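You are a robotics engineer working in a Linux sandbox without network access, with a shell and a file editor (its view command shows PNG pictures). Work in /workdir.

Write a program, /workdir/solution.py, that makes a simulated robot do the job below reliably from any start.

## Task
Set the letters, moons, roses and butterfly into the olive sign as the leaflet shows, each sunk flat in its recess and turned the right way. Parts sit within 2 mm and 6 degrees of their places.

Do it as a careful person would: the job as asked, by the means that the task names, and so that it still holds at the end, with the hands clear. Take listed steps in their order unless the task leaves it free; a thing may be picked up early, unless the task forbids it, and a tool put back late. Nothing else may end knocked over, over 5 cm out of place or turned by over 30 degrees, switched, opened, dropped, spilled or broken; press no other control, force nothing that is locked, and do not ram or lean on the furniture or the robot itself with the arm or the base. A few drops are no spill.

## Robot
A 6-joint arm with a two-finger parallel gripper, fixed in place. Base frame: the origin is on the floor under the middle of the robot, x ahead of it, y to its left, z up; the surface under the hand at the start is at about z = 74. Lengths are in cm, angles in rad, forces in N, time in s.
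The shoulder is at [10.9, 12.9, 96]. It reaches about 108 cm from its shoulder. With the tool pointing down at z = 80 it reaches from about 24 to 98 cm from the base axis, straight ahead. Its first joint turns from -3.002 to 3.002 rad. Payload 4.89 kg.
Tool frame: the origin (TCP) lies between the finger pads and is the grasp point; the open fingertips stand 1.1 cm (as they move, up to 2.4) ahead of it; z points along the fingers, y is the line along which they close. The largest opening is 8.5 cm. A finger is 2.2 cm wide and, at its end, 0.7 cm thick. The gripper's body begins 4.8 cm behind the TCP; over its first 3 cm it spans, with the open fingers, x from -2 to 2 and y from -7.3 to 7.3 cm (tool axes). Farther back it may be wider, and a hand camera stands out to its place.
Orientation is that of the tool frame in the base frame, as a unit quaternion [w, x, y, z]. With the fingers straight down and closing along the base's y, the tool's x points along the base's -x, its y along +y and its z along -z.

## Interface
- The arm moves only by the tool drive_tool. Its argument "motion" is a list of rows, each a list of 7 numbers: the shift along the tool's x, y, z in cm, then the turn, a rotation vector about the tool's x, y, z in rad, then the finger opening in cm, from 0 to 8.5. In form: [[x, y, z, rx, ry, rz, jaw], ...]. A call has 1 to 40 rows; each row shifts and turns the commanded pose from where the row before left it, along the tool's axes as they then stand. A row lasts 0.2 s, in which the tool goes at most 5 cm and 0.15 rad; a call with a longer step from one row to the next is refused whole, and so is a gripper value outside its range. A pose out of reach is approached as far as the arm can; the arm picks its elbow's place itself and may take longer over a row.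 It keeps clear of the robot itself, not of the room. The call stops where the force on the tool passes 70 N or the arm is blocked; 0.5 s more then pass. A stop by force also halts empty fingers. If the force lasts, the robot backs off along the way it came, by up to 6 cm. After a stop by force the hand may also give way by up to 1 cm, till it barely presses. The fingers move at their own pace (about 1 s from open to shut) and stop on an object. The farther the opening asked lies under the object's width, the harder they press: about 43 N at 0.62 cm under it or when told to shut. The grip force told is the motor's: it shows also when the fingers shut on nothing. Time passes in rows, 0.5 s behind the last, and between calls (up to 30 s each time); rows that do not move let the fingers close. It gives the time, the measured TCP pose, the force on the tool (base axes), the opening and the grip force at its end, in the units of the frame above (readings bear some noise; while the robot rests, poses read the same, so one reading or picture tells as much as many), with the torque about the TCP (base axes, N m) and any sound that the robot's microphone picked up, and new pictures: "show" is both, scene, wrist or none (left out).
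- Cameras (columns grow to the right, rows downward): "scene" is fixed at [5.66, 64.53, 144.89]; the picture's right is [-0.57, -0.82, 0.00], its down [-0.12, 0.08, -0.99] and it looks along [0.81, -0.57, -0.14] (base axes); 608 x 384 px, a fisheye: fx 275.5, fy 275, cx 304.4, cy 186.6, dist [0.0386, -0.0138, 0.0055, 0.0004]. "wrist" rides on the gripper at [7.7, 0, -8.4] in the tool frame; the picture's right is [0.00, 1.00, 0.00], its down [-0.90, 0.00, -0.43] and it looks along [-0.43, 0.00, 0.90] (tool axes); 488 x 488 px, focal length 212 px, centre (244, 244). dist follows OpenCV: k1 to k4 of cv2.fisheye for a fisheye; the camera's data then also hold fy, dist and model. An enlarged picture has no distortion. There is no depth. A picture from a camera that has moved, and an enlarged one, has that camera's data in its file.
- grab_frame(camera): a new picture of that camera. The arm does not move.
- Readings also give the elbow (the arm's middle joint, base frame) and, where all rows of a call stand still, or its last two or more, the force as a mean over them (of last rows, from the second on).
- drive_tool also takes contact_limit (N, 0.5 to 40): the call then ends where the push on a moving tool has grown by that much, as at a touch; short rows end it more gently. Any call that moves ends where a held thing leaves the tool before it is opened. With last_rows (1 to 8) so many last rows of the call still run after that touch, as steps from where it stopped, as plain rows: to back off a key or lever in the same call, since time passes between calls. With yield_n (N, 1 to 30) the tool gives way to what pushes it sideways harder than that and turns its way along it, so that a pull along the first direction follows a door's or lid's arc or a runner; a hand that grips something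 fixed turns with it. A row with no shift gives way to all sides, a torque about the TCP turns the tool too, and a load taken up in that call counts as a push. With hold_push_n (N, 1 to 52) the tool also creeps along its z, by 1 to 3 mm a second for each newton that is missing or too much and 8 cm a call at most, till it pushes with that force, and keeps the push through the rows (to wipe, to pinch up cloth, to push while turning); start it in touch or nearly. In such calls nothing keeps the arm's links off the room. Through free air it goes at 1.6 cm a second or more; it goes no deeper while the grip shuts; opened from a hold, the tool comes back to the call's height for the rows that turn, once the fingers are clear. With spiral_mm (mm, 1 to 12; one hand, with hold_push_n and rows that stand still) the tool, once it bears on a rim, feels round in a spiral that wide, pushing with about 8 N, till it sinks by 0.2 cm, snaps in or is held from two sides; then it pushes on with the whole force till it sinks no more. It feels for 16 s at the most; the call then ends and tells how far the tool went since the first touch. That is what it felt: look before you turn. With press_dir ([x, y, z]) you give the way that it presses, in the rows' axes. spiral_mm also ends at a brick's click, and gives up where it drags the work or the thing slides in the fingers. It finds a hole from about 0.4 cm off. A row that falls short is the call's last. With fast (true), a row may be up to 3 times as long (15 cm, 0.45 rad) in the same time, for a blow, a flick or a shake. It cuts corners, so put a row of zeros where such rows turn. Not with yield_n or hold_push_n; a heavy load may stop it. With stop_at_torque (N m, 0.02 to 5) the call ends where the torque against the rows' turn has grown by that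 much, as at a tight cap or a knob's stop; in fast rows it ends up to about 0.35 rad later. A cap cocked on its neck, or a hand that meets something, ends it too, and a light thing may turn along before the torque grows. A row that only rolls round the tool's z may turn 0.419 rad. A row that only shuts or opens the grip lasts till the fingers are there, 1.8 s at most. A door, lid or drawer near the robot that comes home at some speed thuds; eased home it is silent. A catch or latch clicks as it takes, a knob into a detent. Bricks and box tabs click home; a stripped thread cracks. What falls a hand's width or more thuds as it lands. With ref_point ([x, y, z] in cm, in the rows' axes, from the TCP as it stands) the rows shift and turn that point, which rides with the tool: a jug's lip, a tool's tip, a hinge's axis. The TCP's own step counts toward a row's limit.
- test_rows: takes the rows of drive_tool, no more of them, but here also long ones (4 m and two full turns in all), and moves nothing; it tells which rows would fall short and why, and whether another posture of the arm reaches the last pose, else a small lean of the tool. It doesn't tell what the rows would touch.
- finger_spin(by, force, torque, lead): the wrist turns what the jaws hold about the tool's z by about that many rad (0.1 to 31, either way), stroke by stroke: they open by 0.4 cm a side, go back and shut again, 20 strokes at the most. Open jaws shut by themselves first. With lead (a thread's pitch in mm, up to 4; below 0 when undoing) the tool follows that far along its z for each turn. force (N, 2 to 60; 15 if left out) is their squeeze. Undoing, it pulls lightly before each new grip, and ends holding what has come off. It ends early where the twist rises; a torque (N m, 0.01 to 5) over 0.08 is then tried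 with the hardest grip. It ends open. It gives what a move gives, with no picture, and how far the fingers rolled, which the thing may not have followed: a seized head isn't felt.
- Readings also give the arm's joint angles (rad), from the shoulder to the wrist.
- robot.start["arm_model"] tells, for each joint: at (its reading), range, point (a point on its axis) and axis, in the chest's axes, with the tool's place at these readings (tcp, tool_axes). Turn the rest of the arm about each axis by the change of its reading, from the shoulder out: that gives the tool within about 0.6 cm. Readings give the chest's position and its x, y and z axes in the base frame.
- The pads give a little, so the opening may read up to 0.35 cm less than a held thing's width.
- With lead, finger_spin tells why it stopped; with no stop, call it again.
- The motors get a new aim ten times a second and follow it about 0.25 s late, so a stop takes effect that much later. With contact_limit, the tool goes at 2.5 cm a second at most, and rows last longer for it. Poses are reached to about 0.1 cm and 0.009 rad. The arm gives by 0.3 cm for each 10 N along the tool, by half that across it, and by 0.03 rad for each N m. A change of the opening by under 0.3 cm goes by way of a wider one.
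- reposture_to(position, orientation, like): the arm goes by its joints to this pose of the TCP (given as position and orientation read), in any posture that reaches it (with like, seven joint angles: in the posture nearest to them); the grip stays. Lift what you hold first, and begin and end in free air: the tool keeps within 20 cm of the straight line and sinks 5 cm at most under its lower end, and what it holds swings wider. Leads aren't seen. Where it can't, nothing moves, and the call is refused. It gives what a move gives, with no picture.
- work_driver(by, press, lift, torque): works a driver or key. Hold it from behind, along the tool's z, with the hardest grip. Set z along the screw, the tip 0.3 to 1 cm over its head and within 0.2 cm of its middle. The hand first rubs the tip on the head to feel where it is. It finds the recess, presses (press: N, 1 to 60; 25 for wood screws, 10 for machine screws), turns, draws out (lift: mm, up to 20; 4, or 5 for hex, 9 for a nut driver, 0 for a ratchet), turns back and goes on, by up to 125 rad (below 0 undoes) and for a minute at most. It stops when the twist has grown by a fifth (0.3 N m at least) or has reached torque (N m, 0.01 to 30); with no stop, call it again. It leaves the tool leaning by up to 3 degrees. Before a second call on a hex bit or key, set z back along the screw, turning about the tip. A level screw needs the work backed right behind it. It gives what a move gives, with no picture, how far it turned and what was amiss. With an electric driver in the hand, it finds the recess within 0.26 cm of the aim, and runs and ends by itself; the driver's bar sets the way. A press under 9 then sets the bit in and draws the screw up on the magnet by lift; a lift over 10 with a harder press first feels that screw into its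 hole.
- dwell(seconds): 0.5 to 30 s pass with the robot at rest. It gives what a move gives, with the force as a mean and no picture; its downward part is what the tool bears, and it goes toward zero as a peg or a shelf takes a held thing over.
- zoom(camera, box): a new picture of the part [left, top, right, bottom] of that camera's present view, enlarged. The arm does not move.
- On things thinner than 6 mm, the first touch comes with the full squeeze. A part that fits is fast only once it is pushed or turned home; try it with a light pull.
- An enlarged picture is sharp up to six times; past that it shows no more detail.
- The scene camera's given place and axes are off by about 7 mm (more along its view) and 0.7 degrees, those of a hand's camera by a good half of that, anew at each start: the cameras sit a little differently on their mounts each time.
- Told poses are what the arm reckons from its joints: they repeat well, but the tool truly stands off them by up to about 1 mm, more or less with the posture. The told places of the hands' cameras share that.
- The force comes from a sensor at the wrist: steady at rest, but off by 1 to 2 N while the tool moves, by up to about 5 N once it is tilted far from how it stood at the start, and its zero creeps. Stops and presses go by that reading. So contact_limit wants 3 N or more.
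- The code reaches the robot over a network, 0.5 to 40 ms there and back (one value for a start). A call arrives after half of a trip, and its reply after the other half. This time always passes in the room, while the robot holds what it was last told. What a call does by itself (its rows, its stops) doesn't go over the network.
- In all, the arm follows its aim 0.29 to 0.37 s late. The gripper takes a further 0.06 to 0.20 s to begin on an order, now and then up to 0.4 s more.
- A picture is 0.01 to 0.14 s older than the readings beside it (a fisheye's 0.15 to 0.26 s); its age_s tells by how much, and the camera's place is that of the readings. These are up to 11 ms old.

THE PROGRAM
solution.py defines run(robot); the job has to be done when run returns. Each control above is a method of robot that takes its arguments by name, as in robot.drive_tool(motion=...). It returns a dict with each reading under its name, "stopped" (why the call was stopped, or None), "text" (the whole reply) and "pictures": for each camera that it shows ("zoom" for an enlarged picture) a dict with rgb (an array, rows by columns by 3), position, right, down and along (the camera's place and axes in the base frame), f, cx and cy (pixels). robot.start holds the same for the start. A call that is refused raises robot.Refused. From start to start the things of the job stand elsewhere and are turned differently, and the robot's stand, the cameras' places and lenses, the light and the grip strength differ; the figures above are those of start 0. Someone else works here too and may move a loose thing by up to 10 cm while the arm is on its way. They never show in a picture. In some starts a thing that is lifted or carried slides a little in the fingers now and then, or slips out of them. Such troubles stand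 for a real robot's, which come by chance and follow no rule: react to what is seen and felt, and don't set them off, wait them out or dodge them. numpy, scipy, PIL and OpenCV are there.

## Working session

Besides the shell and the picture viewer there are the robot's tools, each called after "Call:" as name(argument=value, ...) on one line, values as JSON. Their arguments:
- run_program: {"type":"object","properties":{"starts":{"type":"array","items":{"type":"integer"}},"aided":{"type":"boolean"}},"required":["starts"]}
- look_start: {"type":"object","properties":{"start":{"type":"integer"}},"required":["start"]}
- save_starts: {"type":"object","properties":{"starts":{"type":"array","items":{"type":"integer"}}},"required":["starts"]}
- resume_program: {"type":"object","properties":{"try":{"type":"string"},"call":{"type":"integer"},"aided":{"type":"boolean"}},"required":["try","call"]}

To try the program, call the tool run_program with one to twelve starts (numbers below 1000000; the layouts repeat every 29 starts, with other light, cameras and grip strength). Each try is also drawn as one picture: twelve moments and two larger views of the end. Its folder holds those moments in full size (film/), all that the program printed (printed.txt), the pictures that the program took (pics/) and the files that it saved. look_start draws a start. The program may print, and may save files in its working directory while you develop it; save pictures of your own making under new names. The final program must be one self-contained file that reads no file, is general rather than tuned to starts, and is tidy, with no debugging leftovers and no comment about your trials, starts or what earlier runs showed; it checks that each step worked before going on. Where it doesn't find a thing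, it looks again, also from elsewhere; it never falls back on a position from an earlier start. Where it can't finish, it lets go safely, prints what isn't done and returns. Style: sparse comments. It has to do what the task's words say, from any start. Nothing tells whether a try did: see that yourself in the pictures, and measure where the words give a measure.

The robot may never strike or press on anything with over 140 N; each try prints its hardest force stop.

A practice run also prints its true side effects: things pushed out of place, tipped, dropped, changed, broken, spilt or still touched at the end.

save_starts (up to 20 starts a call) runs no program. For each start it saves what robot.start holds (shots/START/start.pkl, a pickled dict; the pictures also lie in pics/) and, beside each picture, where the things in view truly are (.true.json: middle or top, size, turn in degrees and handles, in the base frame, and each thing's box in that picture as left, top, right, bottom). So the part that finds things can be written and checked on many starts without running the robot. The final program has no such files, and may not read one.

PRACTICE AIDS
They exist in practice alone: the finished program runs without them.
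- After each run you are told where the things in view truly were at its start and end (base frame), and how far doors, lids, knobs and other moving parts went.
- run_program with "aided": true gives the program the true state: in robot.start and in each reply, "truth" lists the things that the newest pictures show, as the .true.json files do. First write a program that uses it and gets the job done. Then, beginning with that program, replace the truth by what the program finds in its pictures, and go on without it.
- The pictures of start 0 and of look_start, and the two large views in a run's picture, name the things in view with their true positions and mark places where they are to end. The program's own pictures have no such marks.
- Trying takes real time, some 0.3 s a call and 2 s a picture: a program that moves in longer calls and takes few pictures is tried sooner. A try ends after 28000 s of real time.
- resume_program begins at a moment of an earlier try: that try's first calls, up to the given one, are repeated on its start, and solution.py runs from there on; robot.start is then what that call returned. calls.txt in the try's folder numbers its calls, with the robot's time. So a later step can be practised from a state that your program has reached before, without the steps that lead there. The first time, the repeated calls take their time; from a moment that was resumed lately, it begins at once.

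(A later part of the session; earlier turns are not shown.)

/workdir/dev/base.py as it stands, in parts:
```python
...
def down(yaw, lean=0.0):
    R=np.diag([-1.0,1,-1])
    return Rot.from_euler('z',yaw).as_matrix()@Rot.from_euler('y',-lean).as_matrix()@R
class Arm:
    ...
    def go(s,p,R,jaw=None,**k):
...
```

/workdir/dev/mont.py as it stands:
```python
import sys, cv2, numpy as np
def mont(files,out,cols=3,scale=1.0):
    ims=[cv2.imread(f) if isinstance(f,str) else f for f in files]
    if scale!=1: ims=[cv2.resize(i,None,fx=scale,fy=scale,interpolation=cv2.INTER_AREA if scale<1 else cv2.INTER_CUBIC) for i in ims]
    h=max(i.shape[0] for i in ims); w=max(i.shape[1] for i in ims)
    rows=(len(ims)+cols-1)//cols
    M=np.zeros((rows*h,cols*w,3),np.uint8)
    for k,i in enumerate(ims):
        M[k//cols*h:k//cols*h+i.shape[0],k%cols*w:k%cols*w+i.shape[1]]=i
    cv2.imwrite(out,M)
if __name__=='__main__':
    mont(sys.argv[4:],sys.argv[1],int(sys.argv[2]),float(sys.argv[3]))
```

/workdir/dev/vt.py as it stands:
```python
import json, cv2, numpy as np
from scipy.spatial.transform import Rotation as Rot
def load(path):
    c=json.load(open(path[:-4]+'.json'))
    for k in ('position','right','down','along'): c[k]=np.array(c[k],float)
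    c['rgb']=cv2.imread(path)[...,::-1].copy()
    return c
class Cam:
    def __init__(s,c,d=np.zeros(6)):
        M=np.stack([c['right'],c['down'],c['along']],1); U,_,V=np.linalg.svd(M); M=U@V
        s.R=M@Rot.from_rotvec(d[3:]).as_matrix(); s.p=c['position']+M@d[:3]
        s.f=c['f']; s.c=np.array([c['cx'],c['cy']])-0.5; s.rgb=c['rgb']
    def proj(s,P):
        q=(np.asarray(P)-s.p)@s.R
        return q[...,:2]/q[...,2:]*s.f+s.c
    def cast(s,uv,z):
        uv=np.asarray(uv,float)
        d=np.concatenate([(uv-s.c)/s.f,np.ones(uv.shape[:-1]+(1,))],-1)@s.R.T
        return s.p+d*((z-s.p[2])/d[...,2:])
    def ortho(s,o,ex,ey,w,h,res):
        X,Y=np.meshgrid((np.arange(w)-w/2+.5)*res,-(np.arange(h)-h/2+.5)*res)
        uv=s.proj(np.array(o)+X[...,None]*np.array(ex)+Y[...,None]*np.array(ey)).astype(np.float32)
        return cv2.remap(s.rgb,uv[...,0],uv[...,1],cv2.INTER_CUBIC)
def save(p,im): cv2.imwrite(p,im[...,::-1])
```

View /workdir/dev/m1.png

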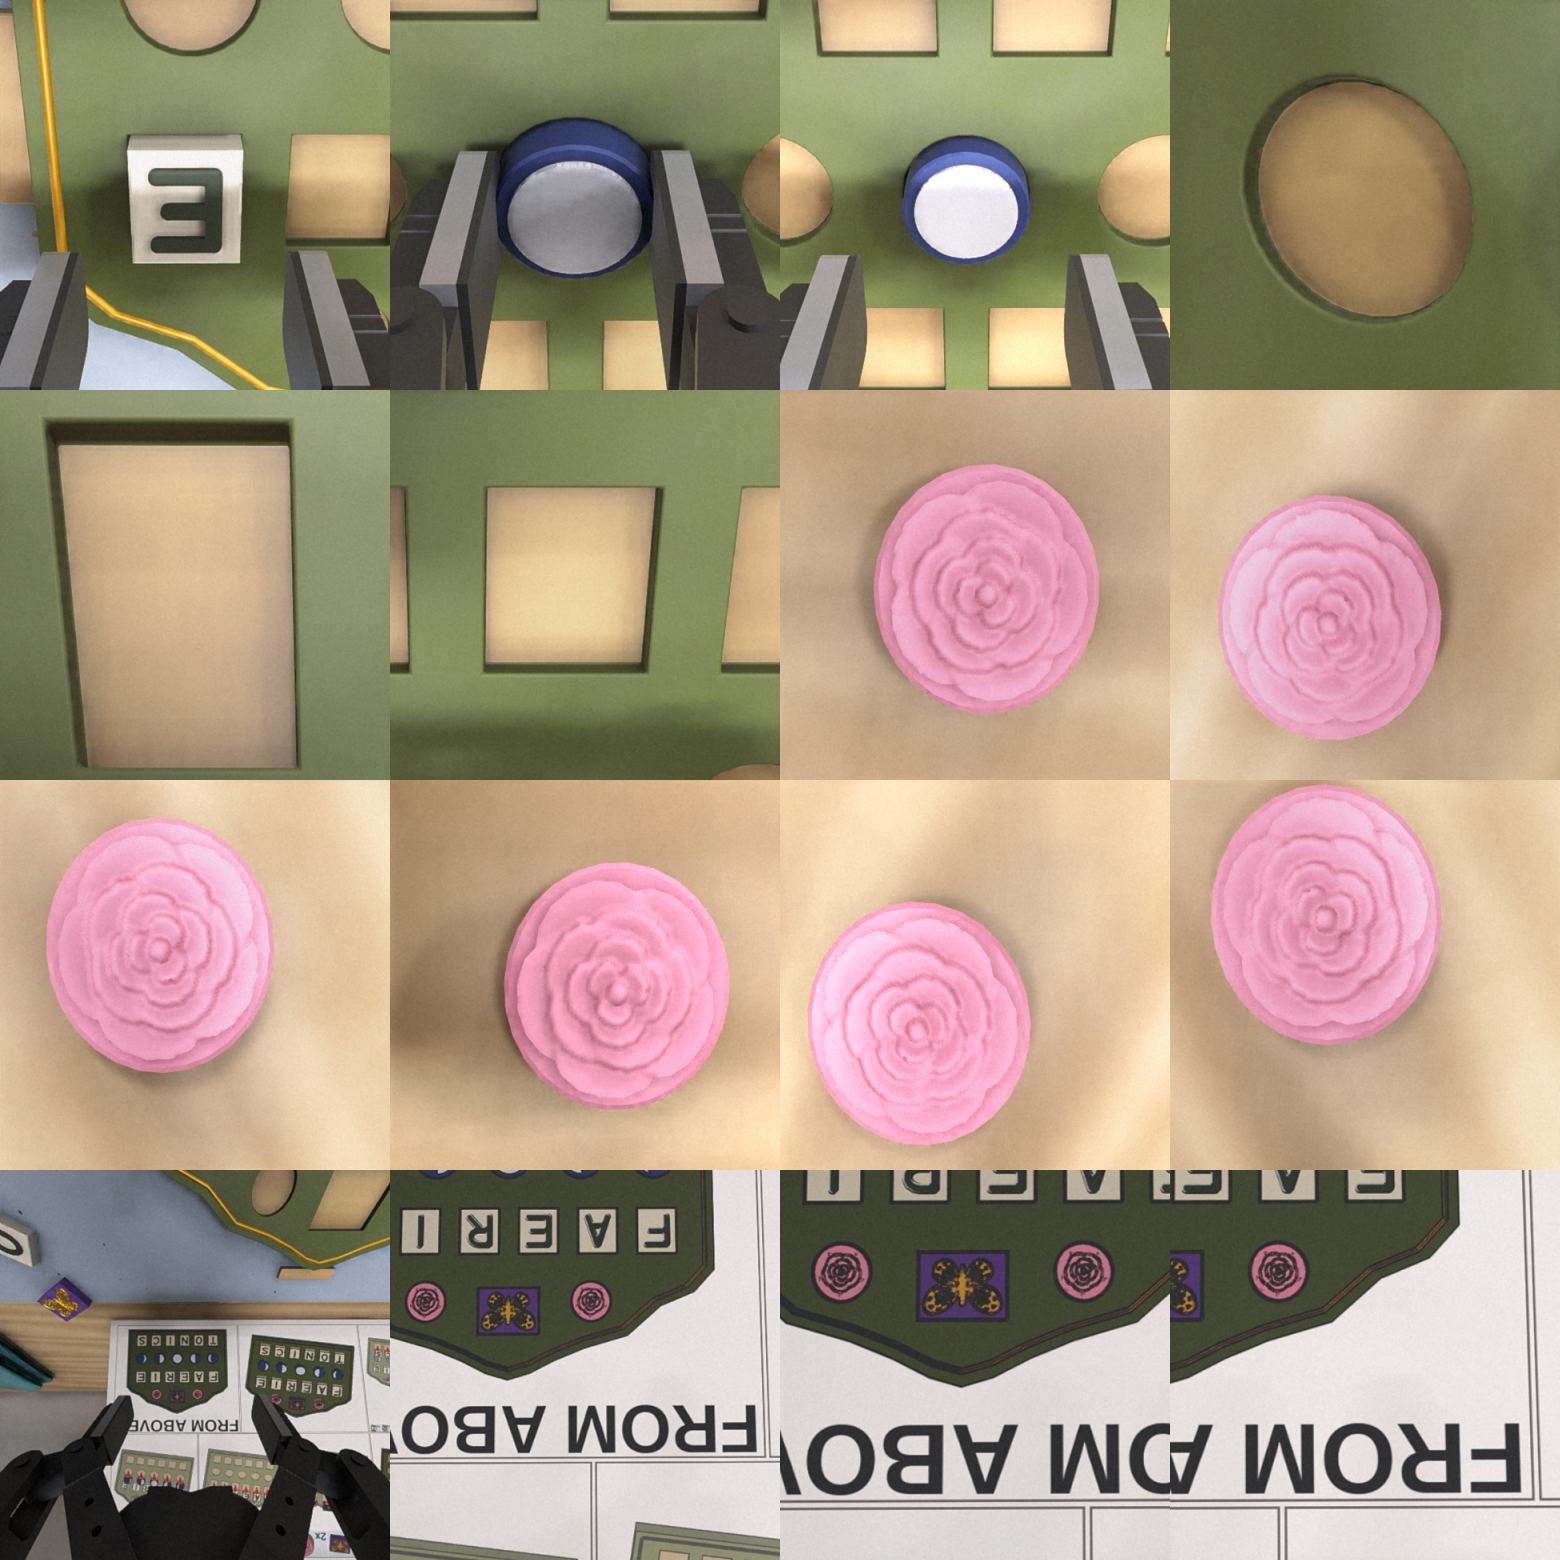

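```bash
cd /workdir
cat > dev/findsign.py <<'E'
import sys; sys.path.insert(0,'dev')
from vt import *
from mont import mont
import pickle
OUT=np.array([(13.6,-8.0),(13.6,7.6),(11.8,9.2),(9.6,10.4),(7.4,12.0),(3.8,13.2),(0,14.9)])
OUT=np.r_[OUT,OUT[-2::-1]*[-1,1]]
def template(res,n):
    T=np.zeros((n*4,n*4),np.float32); px=lambda p:np.int32(np.round((np.array(p)/res+n/2)*4-.5))
    cv2.fillPoly(T,[px(OUT*1.0+np.sign(OUT-[0,2])*1.5)],-.6); cv2.fillPoly(T,[px(OUT)],1)
    for i in range(6):
        for y in (5,-5): cv2.rectangle(T,px(((i-2.5)*3.9-1.3,y-1.5)),px(((i-2.5)*3.9+1.3,y+1.5)),-2,-1)
    for x,y,r in [((i-2)*4.8,0,1.5) for i in range(5)]+[(5.4,9.6,1.3),(-5.4,9.6,1.3)]: cv2.circle(T,px((x,y)),int(r/res*4),-2,-1)
    cv2.rectangle(T,px((-2,8.7)),px((2,11.7)),-2,-1)
    return cv2.resize(T,(n,n),interpolation=cv2.INTER_AREA)
def find(c,z=76.4,res=.4):
    L=np.log(cv2.GaussianBlur(c.rgb.astype(np.float32),(0,0),.7)+6)
    olive=(L[...,1]-L[...,0]>.02)&(L[...,1]-L[...,2]>.22)
    m=np.where(olive,1,-1).astype(np.float32); m[(~olive)&(L.max(2)<np.log(85))]=0
    o=c.cast([244,200],z)[:2]-60; g=np.arange(300)*res
    P=np.stack([*np.meshgrid(o[0]+g,o[1]+g),np.full((300,300),z)],-1)
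    uv=c.proj(P).astype(np.float32); uv[(P-c.p)@c.R[:,2]<1]=-9
    M=cv2.remap(m,uv[...,0],uv[...,1],cv2.INTER_LINEAR)
    n=91; T=template(res,n); best=(-1,)
    for a in range(0,360,3):
        Ta=cv2.warpAffine(T,cv2.getRotationMatrix2D((45,45),-a,1),(n,n))
        _,s,_,l=cv2.minMaxLoc(cv2.matchTemplate(M,Ta,cv2.TM_CCORR))
        best=max(best,(s/np.abs(T).sum(),*(o+(np.array(l)+45)*res),a))
    return best
if __name__=='__main__':
    ims=[];S={}
    for s in range(29):
        c=Cam(load(f'shots/{s}/pics/000_wrist.png')); b=find(c); print(s,np.round(b,2)); S[s]=b
        a=np.radians(b[3]); 
        im=c.ortho([b[1],b[2],75.1],[np.cos(a),np.sin(a),0],[-np.sin(a),np.cos(a),0],400,260,.3)
        for x in range(-50,51,10): cv2.line(im,(int(200+x/.3),0),(int(200+x/.3),260),(255,0,0),1) if x in(-30,30) else None
        for y in (-12,17): cv2.line(im,(0,int(130-y/.3)),(400,int(130-y/.3)),(255,0,0),1)
        cv2.putText(im,str(s),(3,15),0,.5,(255,255,0),2)
        ims.append(im[...,::-1])
    pickle.dump(S,open('dev/signs.pkl','wb'))
    mont(ims[:24],'dev/m1.png',4)
E
time python3 dev/findsign.py
```

```text
0 [  0.59  67.44  13.2  270.  ]
1 [1.900e-01 7.914e+01 3.860e+00 3.240e+02]
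2 [2.700e-01 4.465e+01 6.391e+01 3.180e+02]
3 [  0.51  73.67 -16.84 270.  ]
4 [  0.6   45.3   49.93 315.  ]
5 [1.200e-01 4.820e+01 2.637e+01 3.240e+02]
6 [  0.53  66.87  18.36 270.  ]
7 [2.900e-01 3.140e+01 5.047e+01 3.150e+02]
8 [  0.59  39.43 -62.63 225.  ]
9 [ 1.500e-01  7.766e+01 -4.418e+01  1.530e+02]
10 [  0.67  42.3   47.47 315.  ]
11 [  0.36  41.96  54.43 315.  ]
12 [  0.64  67.71  23.25 270.  ]
13 [  0.64  42.13  53.31 315.  ]
14 [  0.48  38.34  57.77 315.  ]
15 [  0.64  35.11  61.13 315.  ]
16 [2.600e-01 4.185e+01 5.347e+01 3.150e+02]
17 [  0.56  44.78  51.26 315.  ]
18 [ 0.22 35.81 61.88  0.  ]
19 [ 0.17 55.73 52.7  45.  ]
20 [  0.56  72.51 -36.67 270.  ]
21 [  0.55  67.74 -20.12 270.  ]
22 [ 0.25 36.78 53.    0.  ]
23 [ 2.200e-01  7.167e+01 -6.770e+00  2.700e+02]
24 [  0.64  38.49  57.55 315.  ]
25 [  0.42  62.67 -35.54 270.  ]
26 [  0.38  30.12  57.05 315.  ]
27 [  0.65  62.65  33.09 315.  ]
28 [  0.72  45.71  49.95 315.  ]
real	0m4.879s
user	0m4.590s
sys	0m0.219s
```

View /workdir/dev/m1.png

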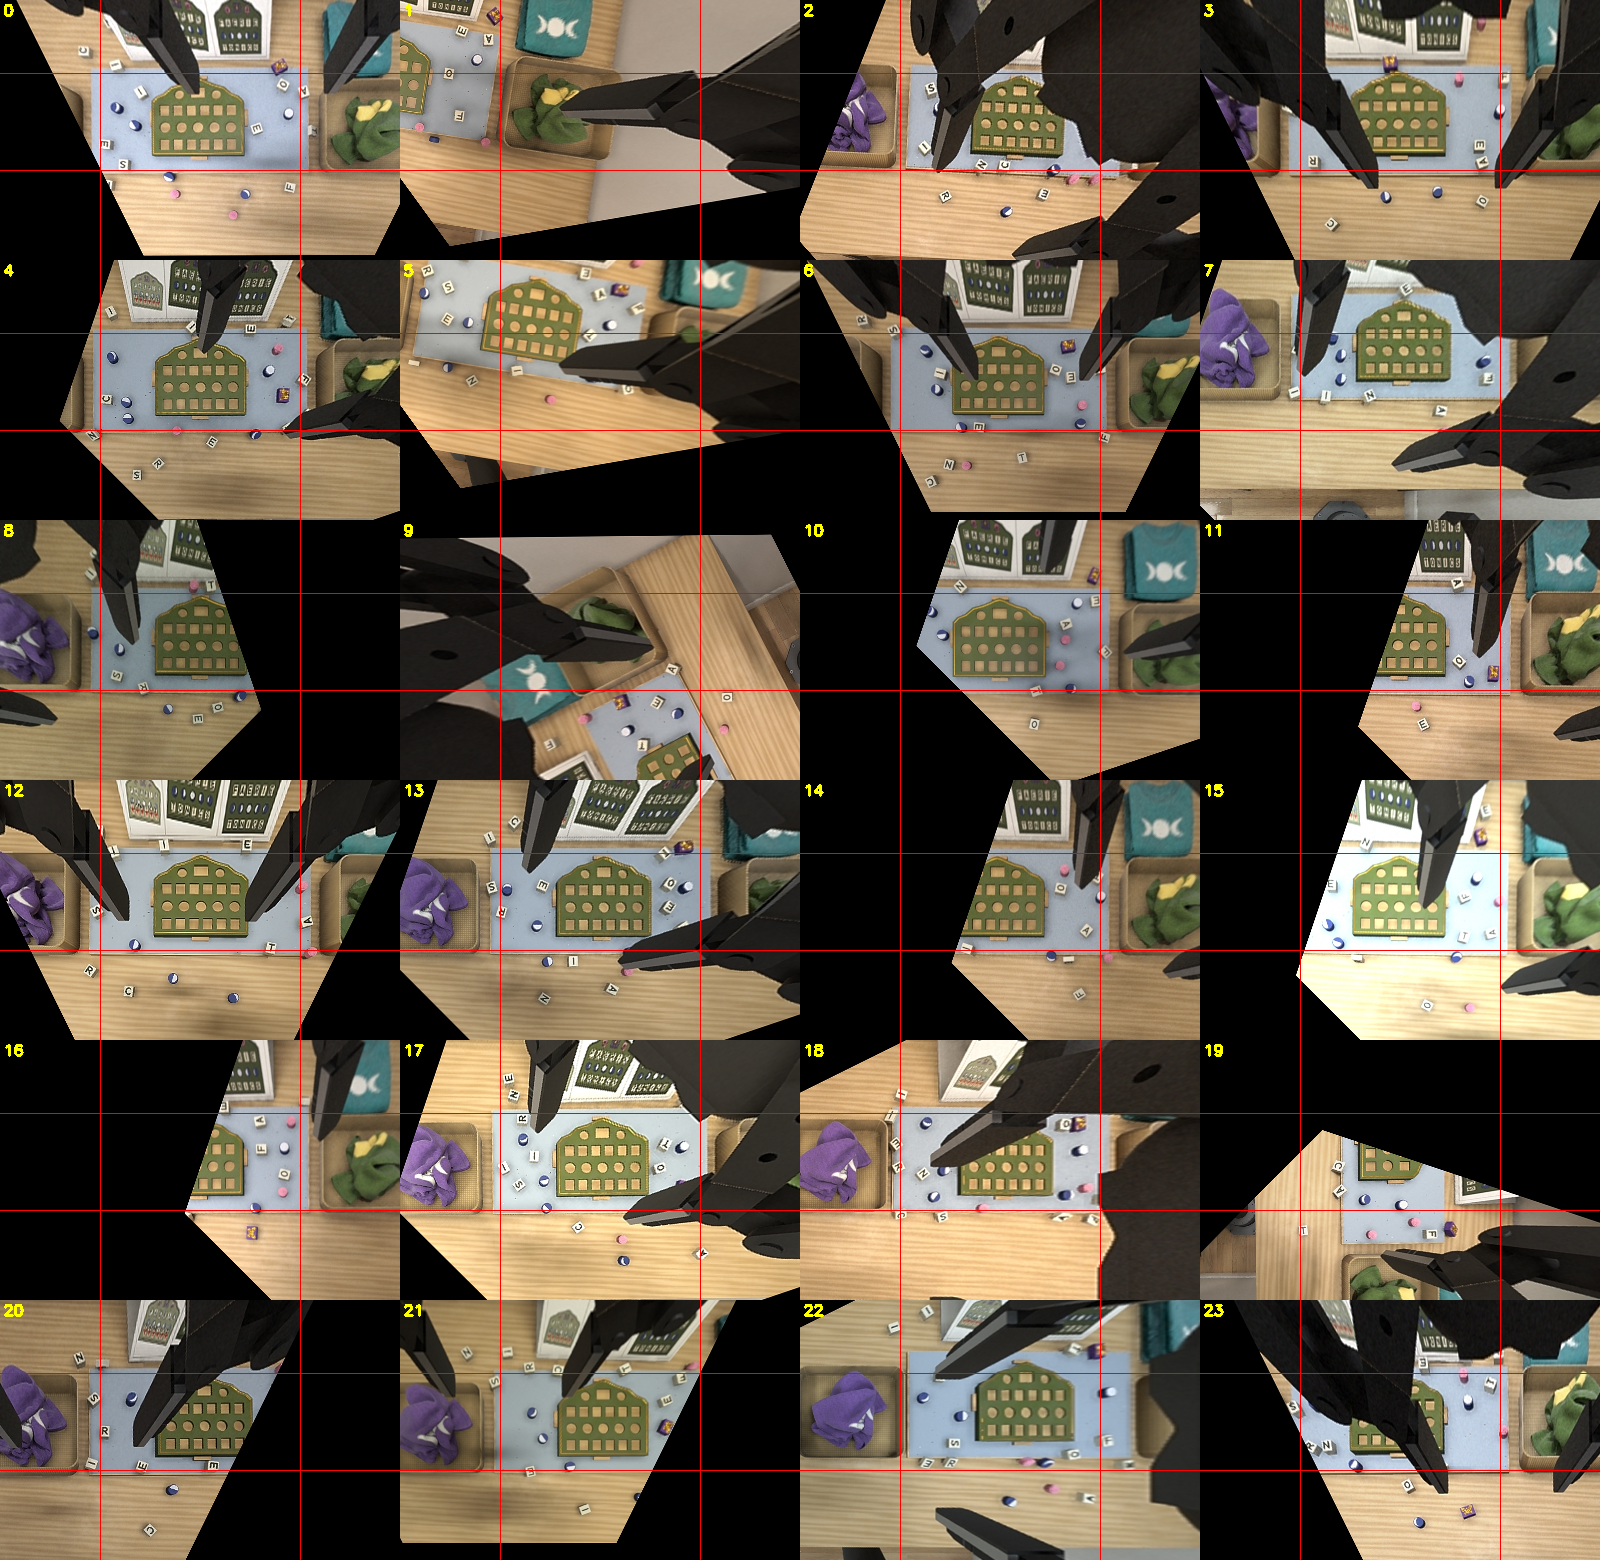

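```bash
cd /workdir; cat dev/base.py > solution.py; cat >> solution.py <<'E'
def run(robot):
    a=Arm(robot); a.loud=False
    for p,yaw,lean in (([62,-20,105],0,0),([80,-25,105],0,0),([60,-10,92],-1.2,0.3),([66,13,108],0,0.3),([62,48,105],0,0),([80,48,100],0.3,0),([60,36,92],1.2,0.3),([74,46,88],-0.6,0.8),([60,13,110],0,0.9)):
        a.go(p,down(yaw,lean),show='wrist')
E
```

```text
(no output)
```

Call:
run_program(starts=[0])

```text
start 0: the program ran to its end; ended at 24 s after 9 calls; force stops 0; side effects: none; picture: runs/008_start0/film.png
truly, at the start (base frame, cm): letter f tile middle [50.1, -13.6, 74.6], turned -13.0 degrees; letter a tile middle [78.0, -17.5, 75.7], turned 108.0 degrees; letter e tile middle [62.9, 40.8, 75.7], turned 176.0 degrees; letter r tile middle [51.0, 41.3, 74.6], turned 82.0 degrees; letter i tile middle [78.1, 30.3, 75.7], turned -58.0 degrees; letter e tile middle [67.3, -3.7, 75.7], turned -161.0 degrees; letter t tile middle [66.8, -20.3, 75.3], turned -179.0 degrees; letter o tile middle [80.0, -11.5, 75.7], turned -31.0 degrees; letter n tile middle [99.8, 40.4, 74.6], turned -60.0 degrees; letter i tile middle [86.0, 37.5, 75.7], turned 16.0 degrees; letter c tile middle [91.3, 48.2, 74.6], turned -3.0 degrees; letter s tile middle [56.9, 35.4, 75.7], turned 87.0 degrees; crescent moon middle [73.7, 37.6, 75.7], turned -94.0 degrees; half moon middle [53.4, 22.6, 75.2], turned 146.0 degrees; full moon middle [71.7, -13.1, 75.7], turned 157.0 degrees; half moon middle [68.5, 32.2, 75.7], turned 123.0 degrees
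truly, at the end (base frame, cm): letter f tile middle [50.1, -13.6, 74.6], turned -13.0 degrees; letter a tile middle [78.0, -17.5, 75.7], turned 108.0 degrees; letter e tile middle [62.9, 40.8, 75.7], turned 176.0 degrees; letter r tile middle [51.0, 41.3, 74.6], turned 82.0 degrees; letter i tile middle [78.1, 30.3, 75.7], turned -58.0 degrees; letter e tile middle [67.3, -3.7, 75.7], turned -161.0 degrees; letter o tile middle [80.0, -11.5, 75.7], turned -31.0 degrees; letter n tile middle [99.8, 40.4, 74.6], turned -60.0 degrees; letter i tile middle [86.0, 37.5, 75.7], turned 16.0 degrees; letter c tile middle [91.3, 48.2, 74.6], turned -3.0 degrees; letter s tile middle [56.9, 35.4, 75.7], turned 87.0 degrees; crescent moon middle [73.7, 37.6, 75.7], turned -94.0 degrees; half moon middle [53.4, 22.6, 75.2], turned 146.0 degrees; full moon middle [71.7, -13.1, 75.7], turned 157.0 degrees; half moon middle [68.5, 32.2, 75.7], turned 123.0 degrees; crescent moon middle [48.1, -0.2, 74.6], turned -44.0 degrees
```

```bash
cd /workdir; R=$(ls -d runs/*start0 | tail -1); echo $R; ls $R/pics/*.png | tr '\n' ' '; python3 dev/mont.py dev/m1.png 3 1.0245902 $(ls $R/pics/*wrist.png | tail -9)
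```

```text
runs/008_start0
runs/008_start0/pics/000_scene.png runs/008_start0/pics/000_wrist.png runs/008_start0/pics/001_wrist.png runs/008_start0/pics/002_wrist.png runs/008_start0/pics/003_wrist.png runs/008_start0/pics/005_wrist.png runs/008_start0/pics/006_wrist.png runs/008_start0/pics/008_wrist.png runs/008_start0/pics/009_wrist.png runs/008_start0/pics/010_wrist.png runs/008_start0/pics/012_wrist.png 
```

View /workdir/dev/m1.png

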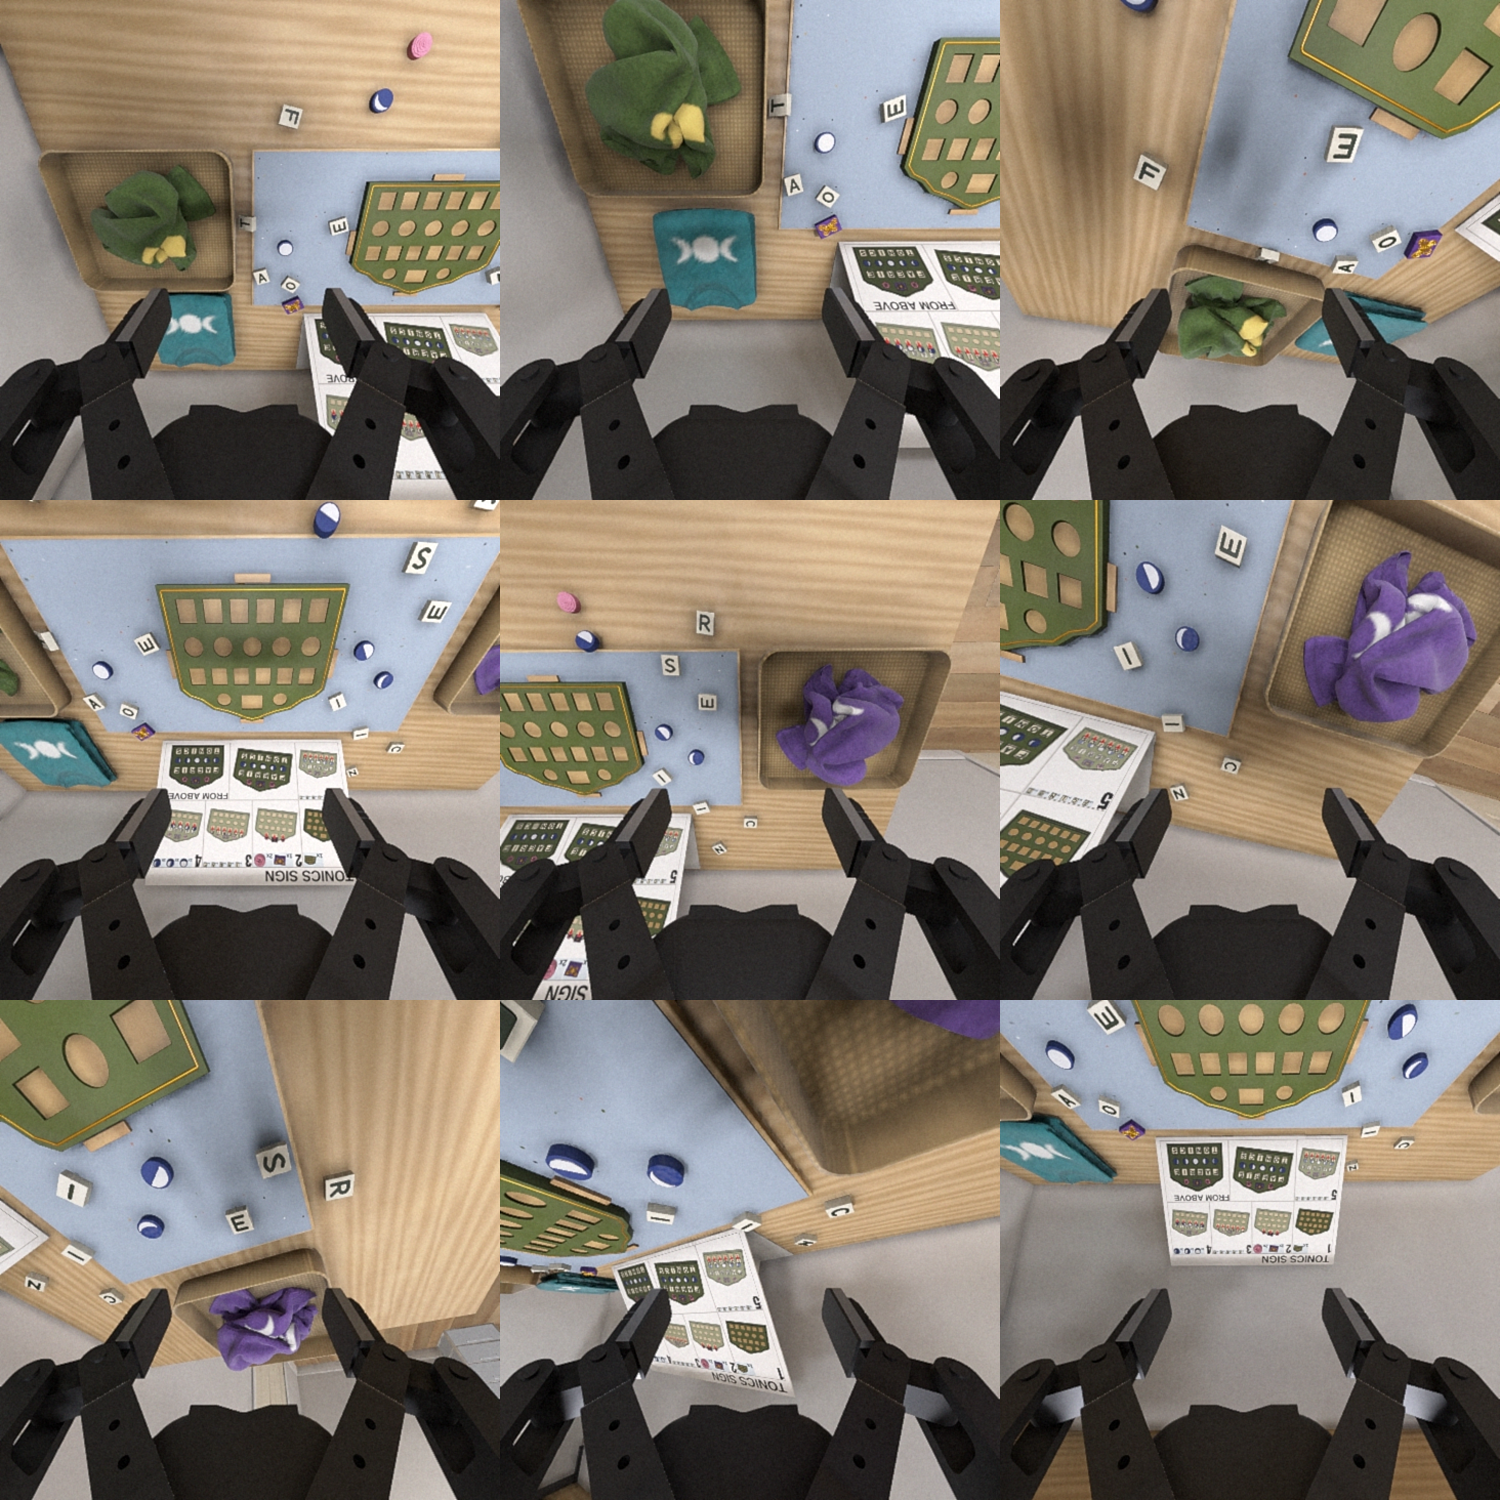

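```bash
cd /workdir; cat > dev/furn.py <<'E'
import sys; sys.path.insert(0,'dev')
from vt import *
from mont import mont
from scipy.optimize import least_squares
d=np.load('dev/cal0.npy')[4:].copy(); d[1]-=0.28*.43; d[2]-=.28*.9
cs=[Cam(load(f'runs/008_start0/pics/{n:03d}_wrist.png'),d) for n in (1,2,3,5,6,8,9,10,12)]
W=lambda p:np.stack([67.625+np.asarray(p)[...,1],13.575-np.asarray(p)[...,0],76.5+np.asarray(p)[...,2]],-1)
def tri(obs):
    o=[(cs[int(y//500)*3+int(x//500)],np.array([x%500,y%500])/1.02459-.5) for x,y in obs]
    r=least_squares(lambda p:np.concatenate([c.proj(W(p))-u for c,u in o]),[0,25,0]); return r.x.round(1),np.abs(r.fun).max().round(1)
for n,o in dict(lbr=[(305,313),(838,242),(163,741),(1157,1137)],lbl=[(488,315),(341,741),(691,814),(1154,730),(748,1231),(1347,1136)],ltr=[(146,885),(1170,1265)],ltl=[(794,1396),(1334,1265)],back=[(697,868),(794,1258)],
   matfl=[(738,650),(313,1231)],matbl=[(741,804),(1230,737),(810,1195),(400,731)],matbr=[(252,304),(780,228),(105,731)],matfr=[(254,152),(1188,227)],shirtA=[(232,295),(753,212)],shirtB=[(236,358),(756,302),(117,778),(1116,1176)]).items(): print(n,tri(o))
def box(x0,x1,y0,y1,z0,z1):
    c=[(x0,y0),(x1,y0),(x1,y1),(x0,y1)]; return [((*c[i],z),(*c[(i+1)%4],z)) for i in range(4) for z in (z0,z1)]
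L=box(35.5,61.5,-13,14,3.5,3.5)+box(-61.5,-35.5,-13,14,3.5,3.5)+box(36,54,16.5,38,0,0)+box(-62,62,-43,40,-2.5,-2.5)
ims=[]
for c in cs:
    im=cv2.resize(c.rgb,None,fx=1.5,fy=1.5)
    for a,b in L:
        P=W(np.linspace(a,b,40)); ok=(P-c.p)@c.R[:,2]>2
        for u in c.proj(P[ok]): 
            if np.abs(u).max()<2000: cv2.circle(im,np.int32((u+.5)*1.5),1,(255,0,0),-1)
    ims.append(im[:520,:,::-1])
mont([ims[i] for i in (0,1,2,4,5,6)],'dev/m1.png',2)
E
python3 dev/furn.py
```

```text
lbr (array([20.9, 21.2, -2.3]), np.float64(1.1))
lbl (array([-21.1,  21.2,  -1.8]), np.float64(5.3))
ltr (array([22.2, 39. , 23. ]), np.float64(1.0))
ltl (array([-20.9,  36.1,  23.6]), np.float64(1.1))
back (array([-20.8,  39.9,  -1.8]), np.float64(1.9))
matfl (array([-32.7, -13.1,  -1.6]), np.float64(1.4))
matbl (array([-32.9,  17.9,  -1.6]), np.float64(1.7))
matbr (array([32.9, 17.8, -1.4]), np.float64(0.8))
matfr (array([ 32.7, -12.8,  -1.6]), np.float64(1.5))
shirtA (array([37.6, 14.9, -1.1]), np.float64(1.4))
shirtB (array([37.2, 34.4, -1.1]), np.float64(2.1))
```

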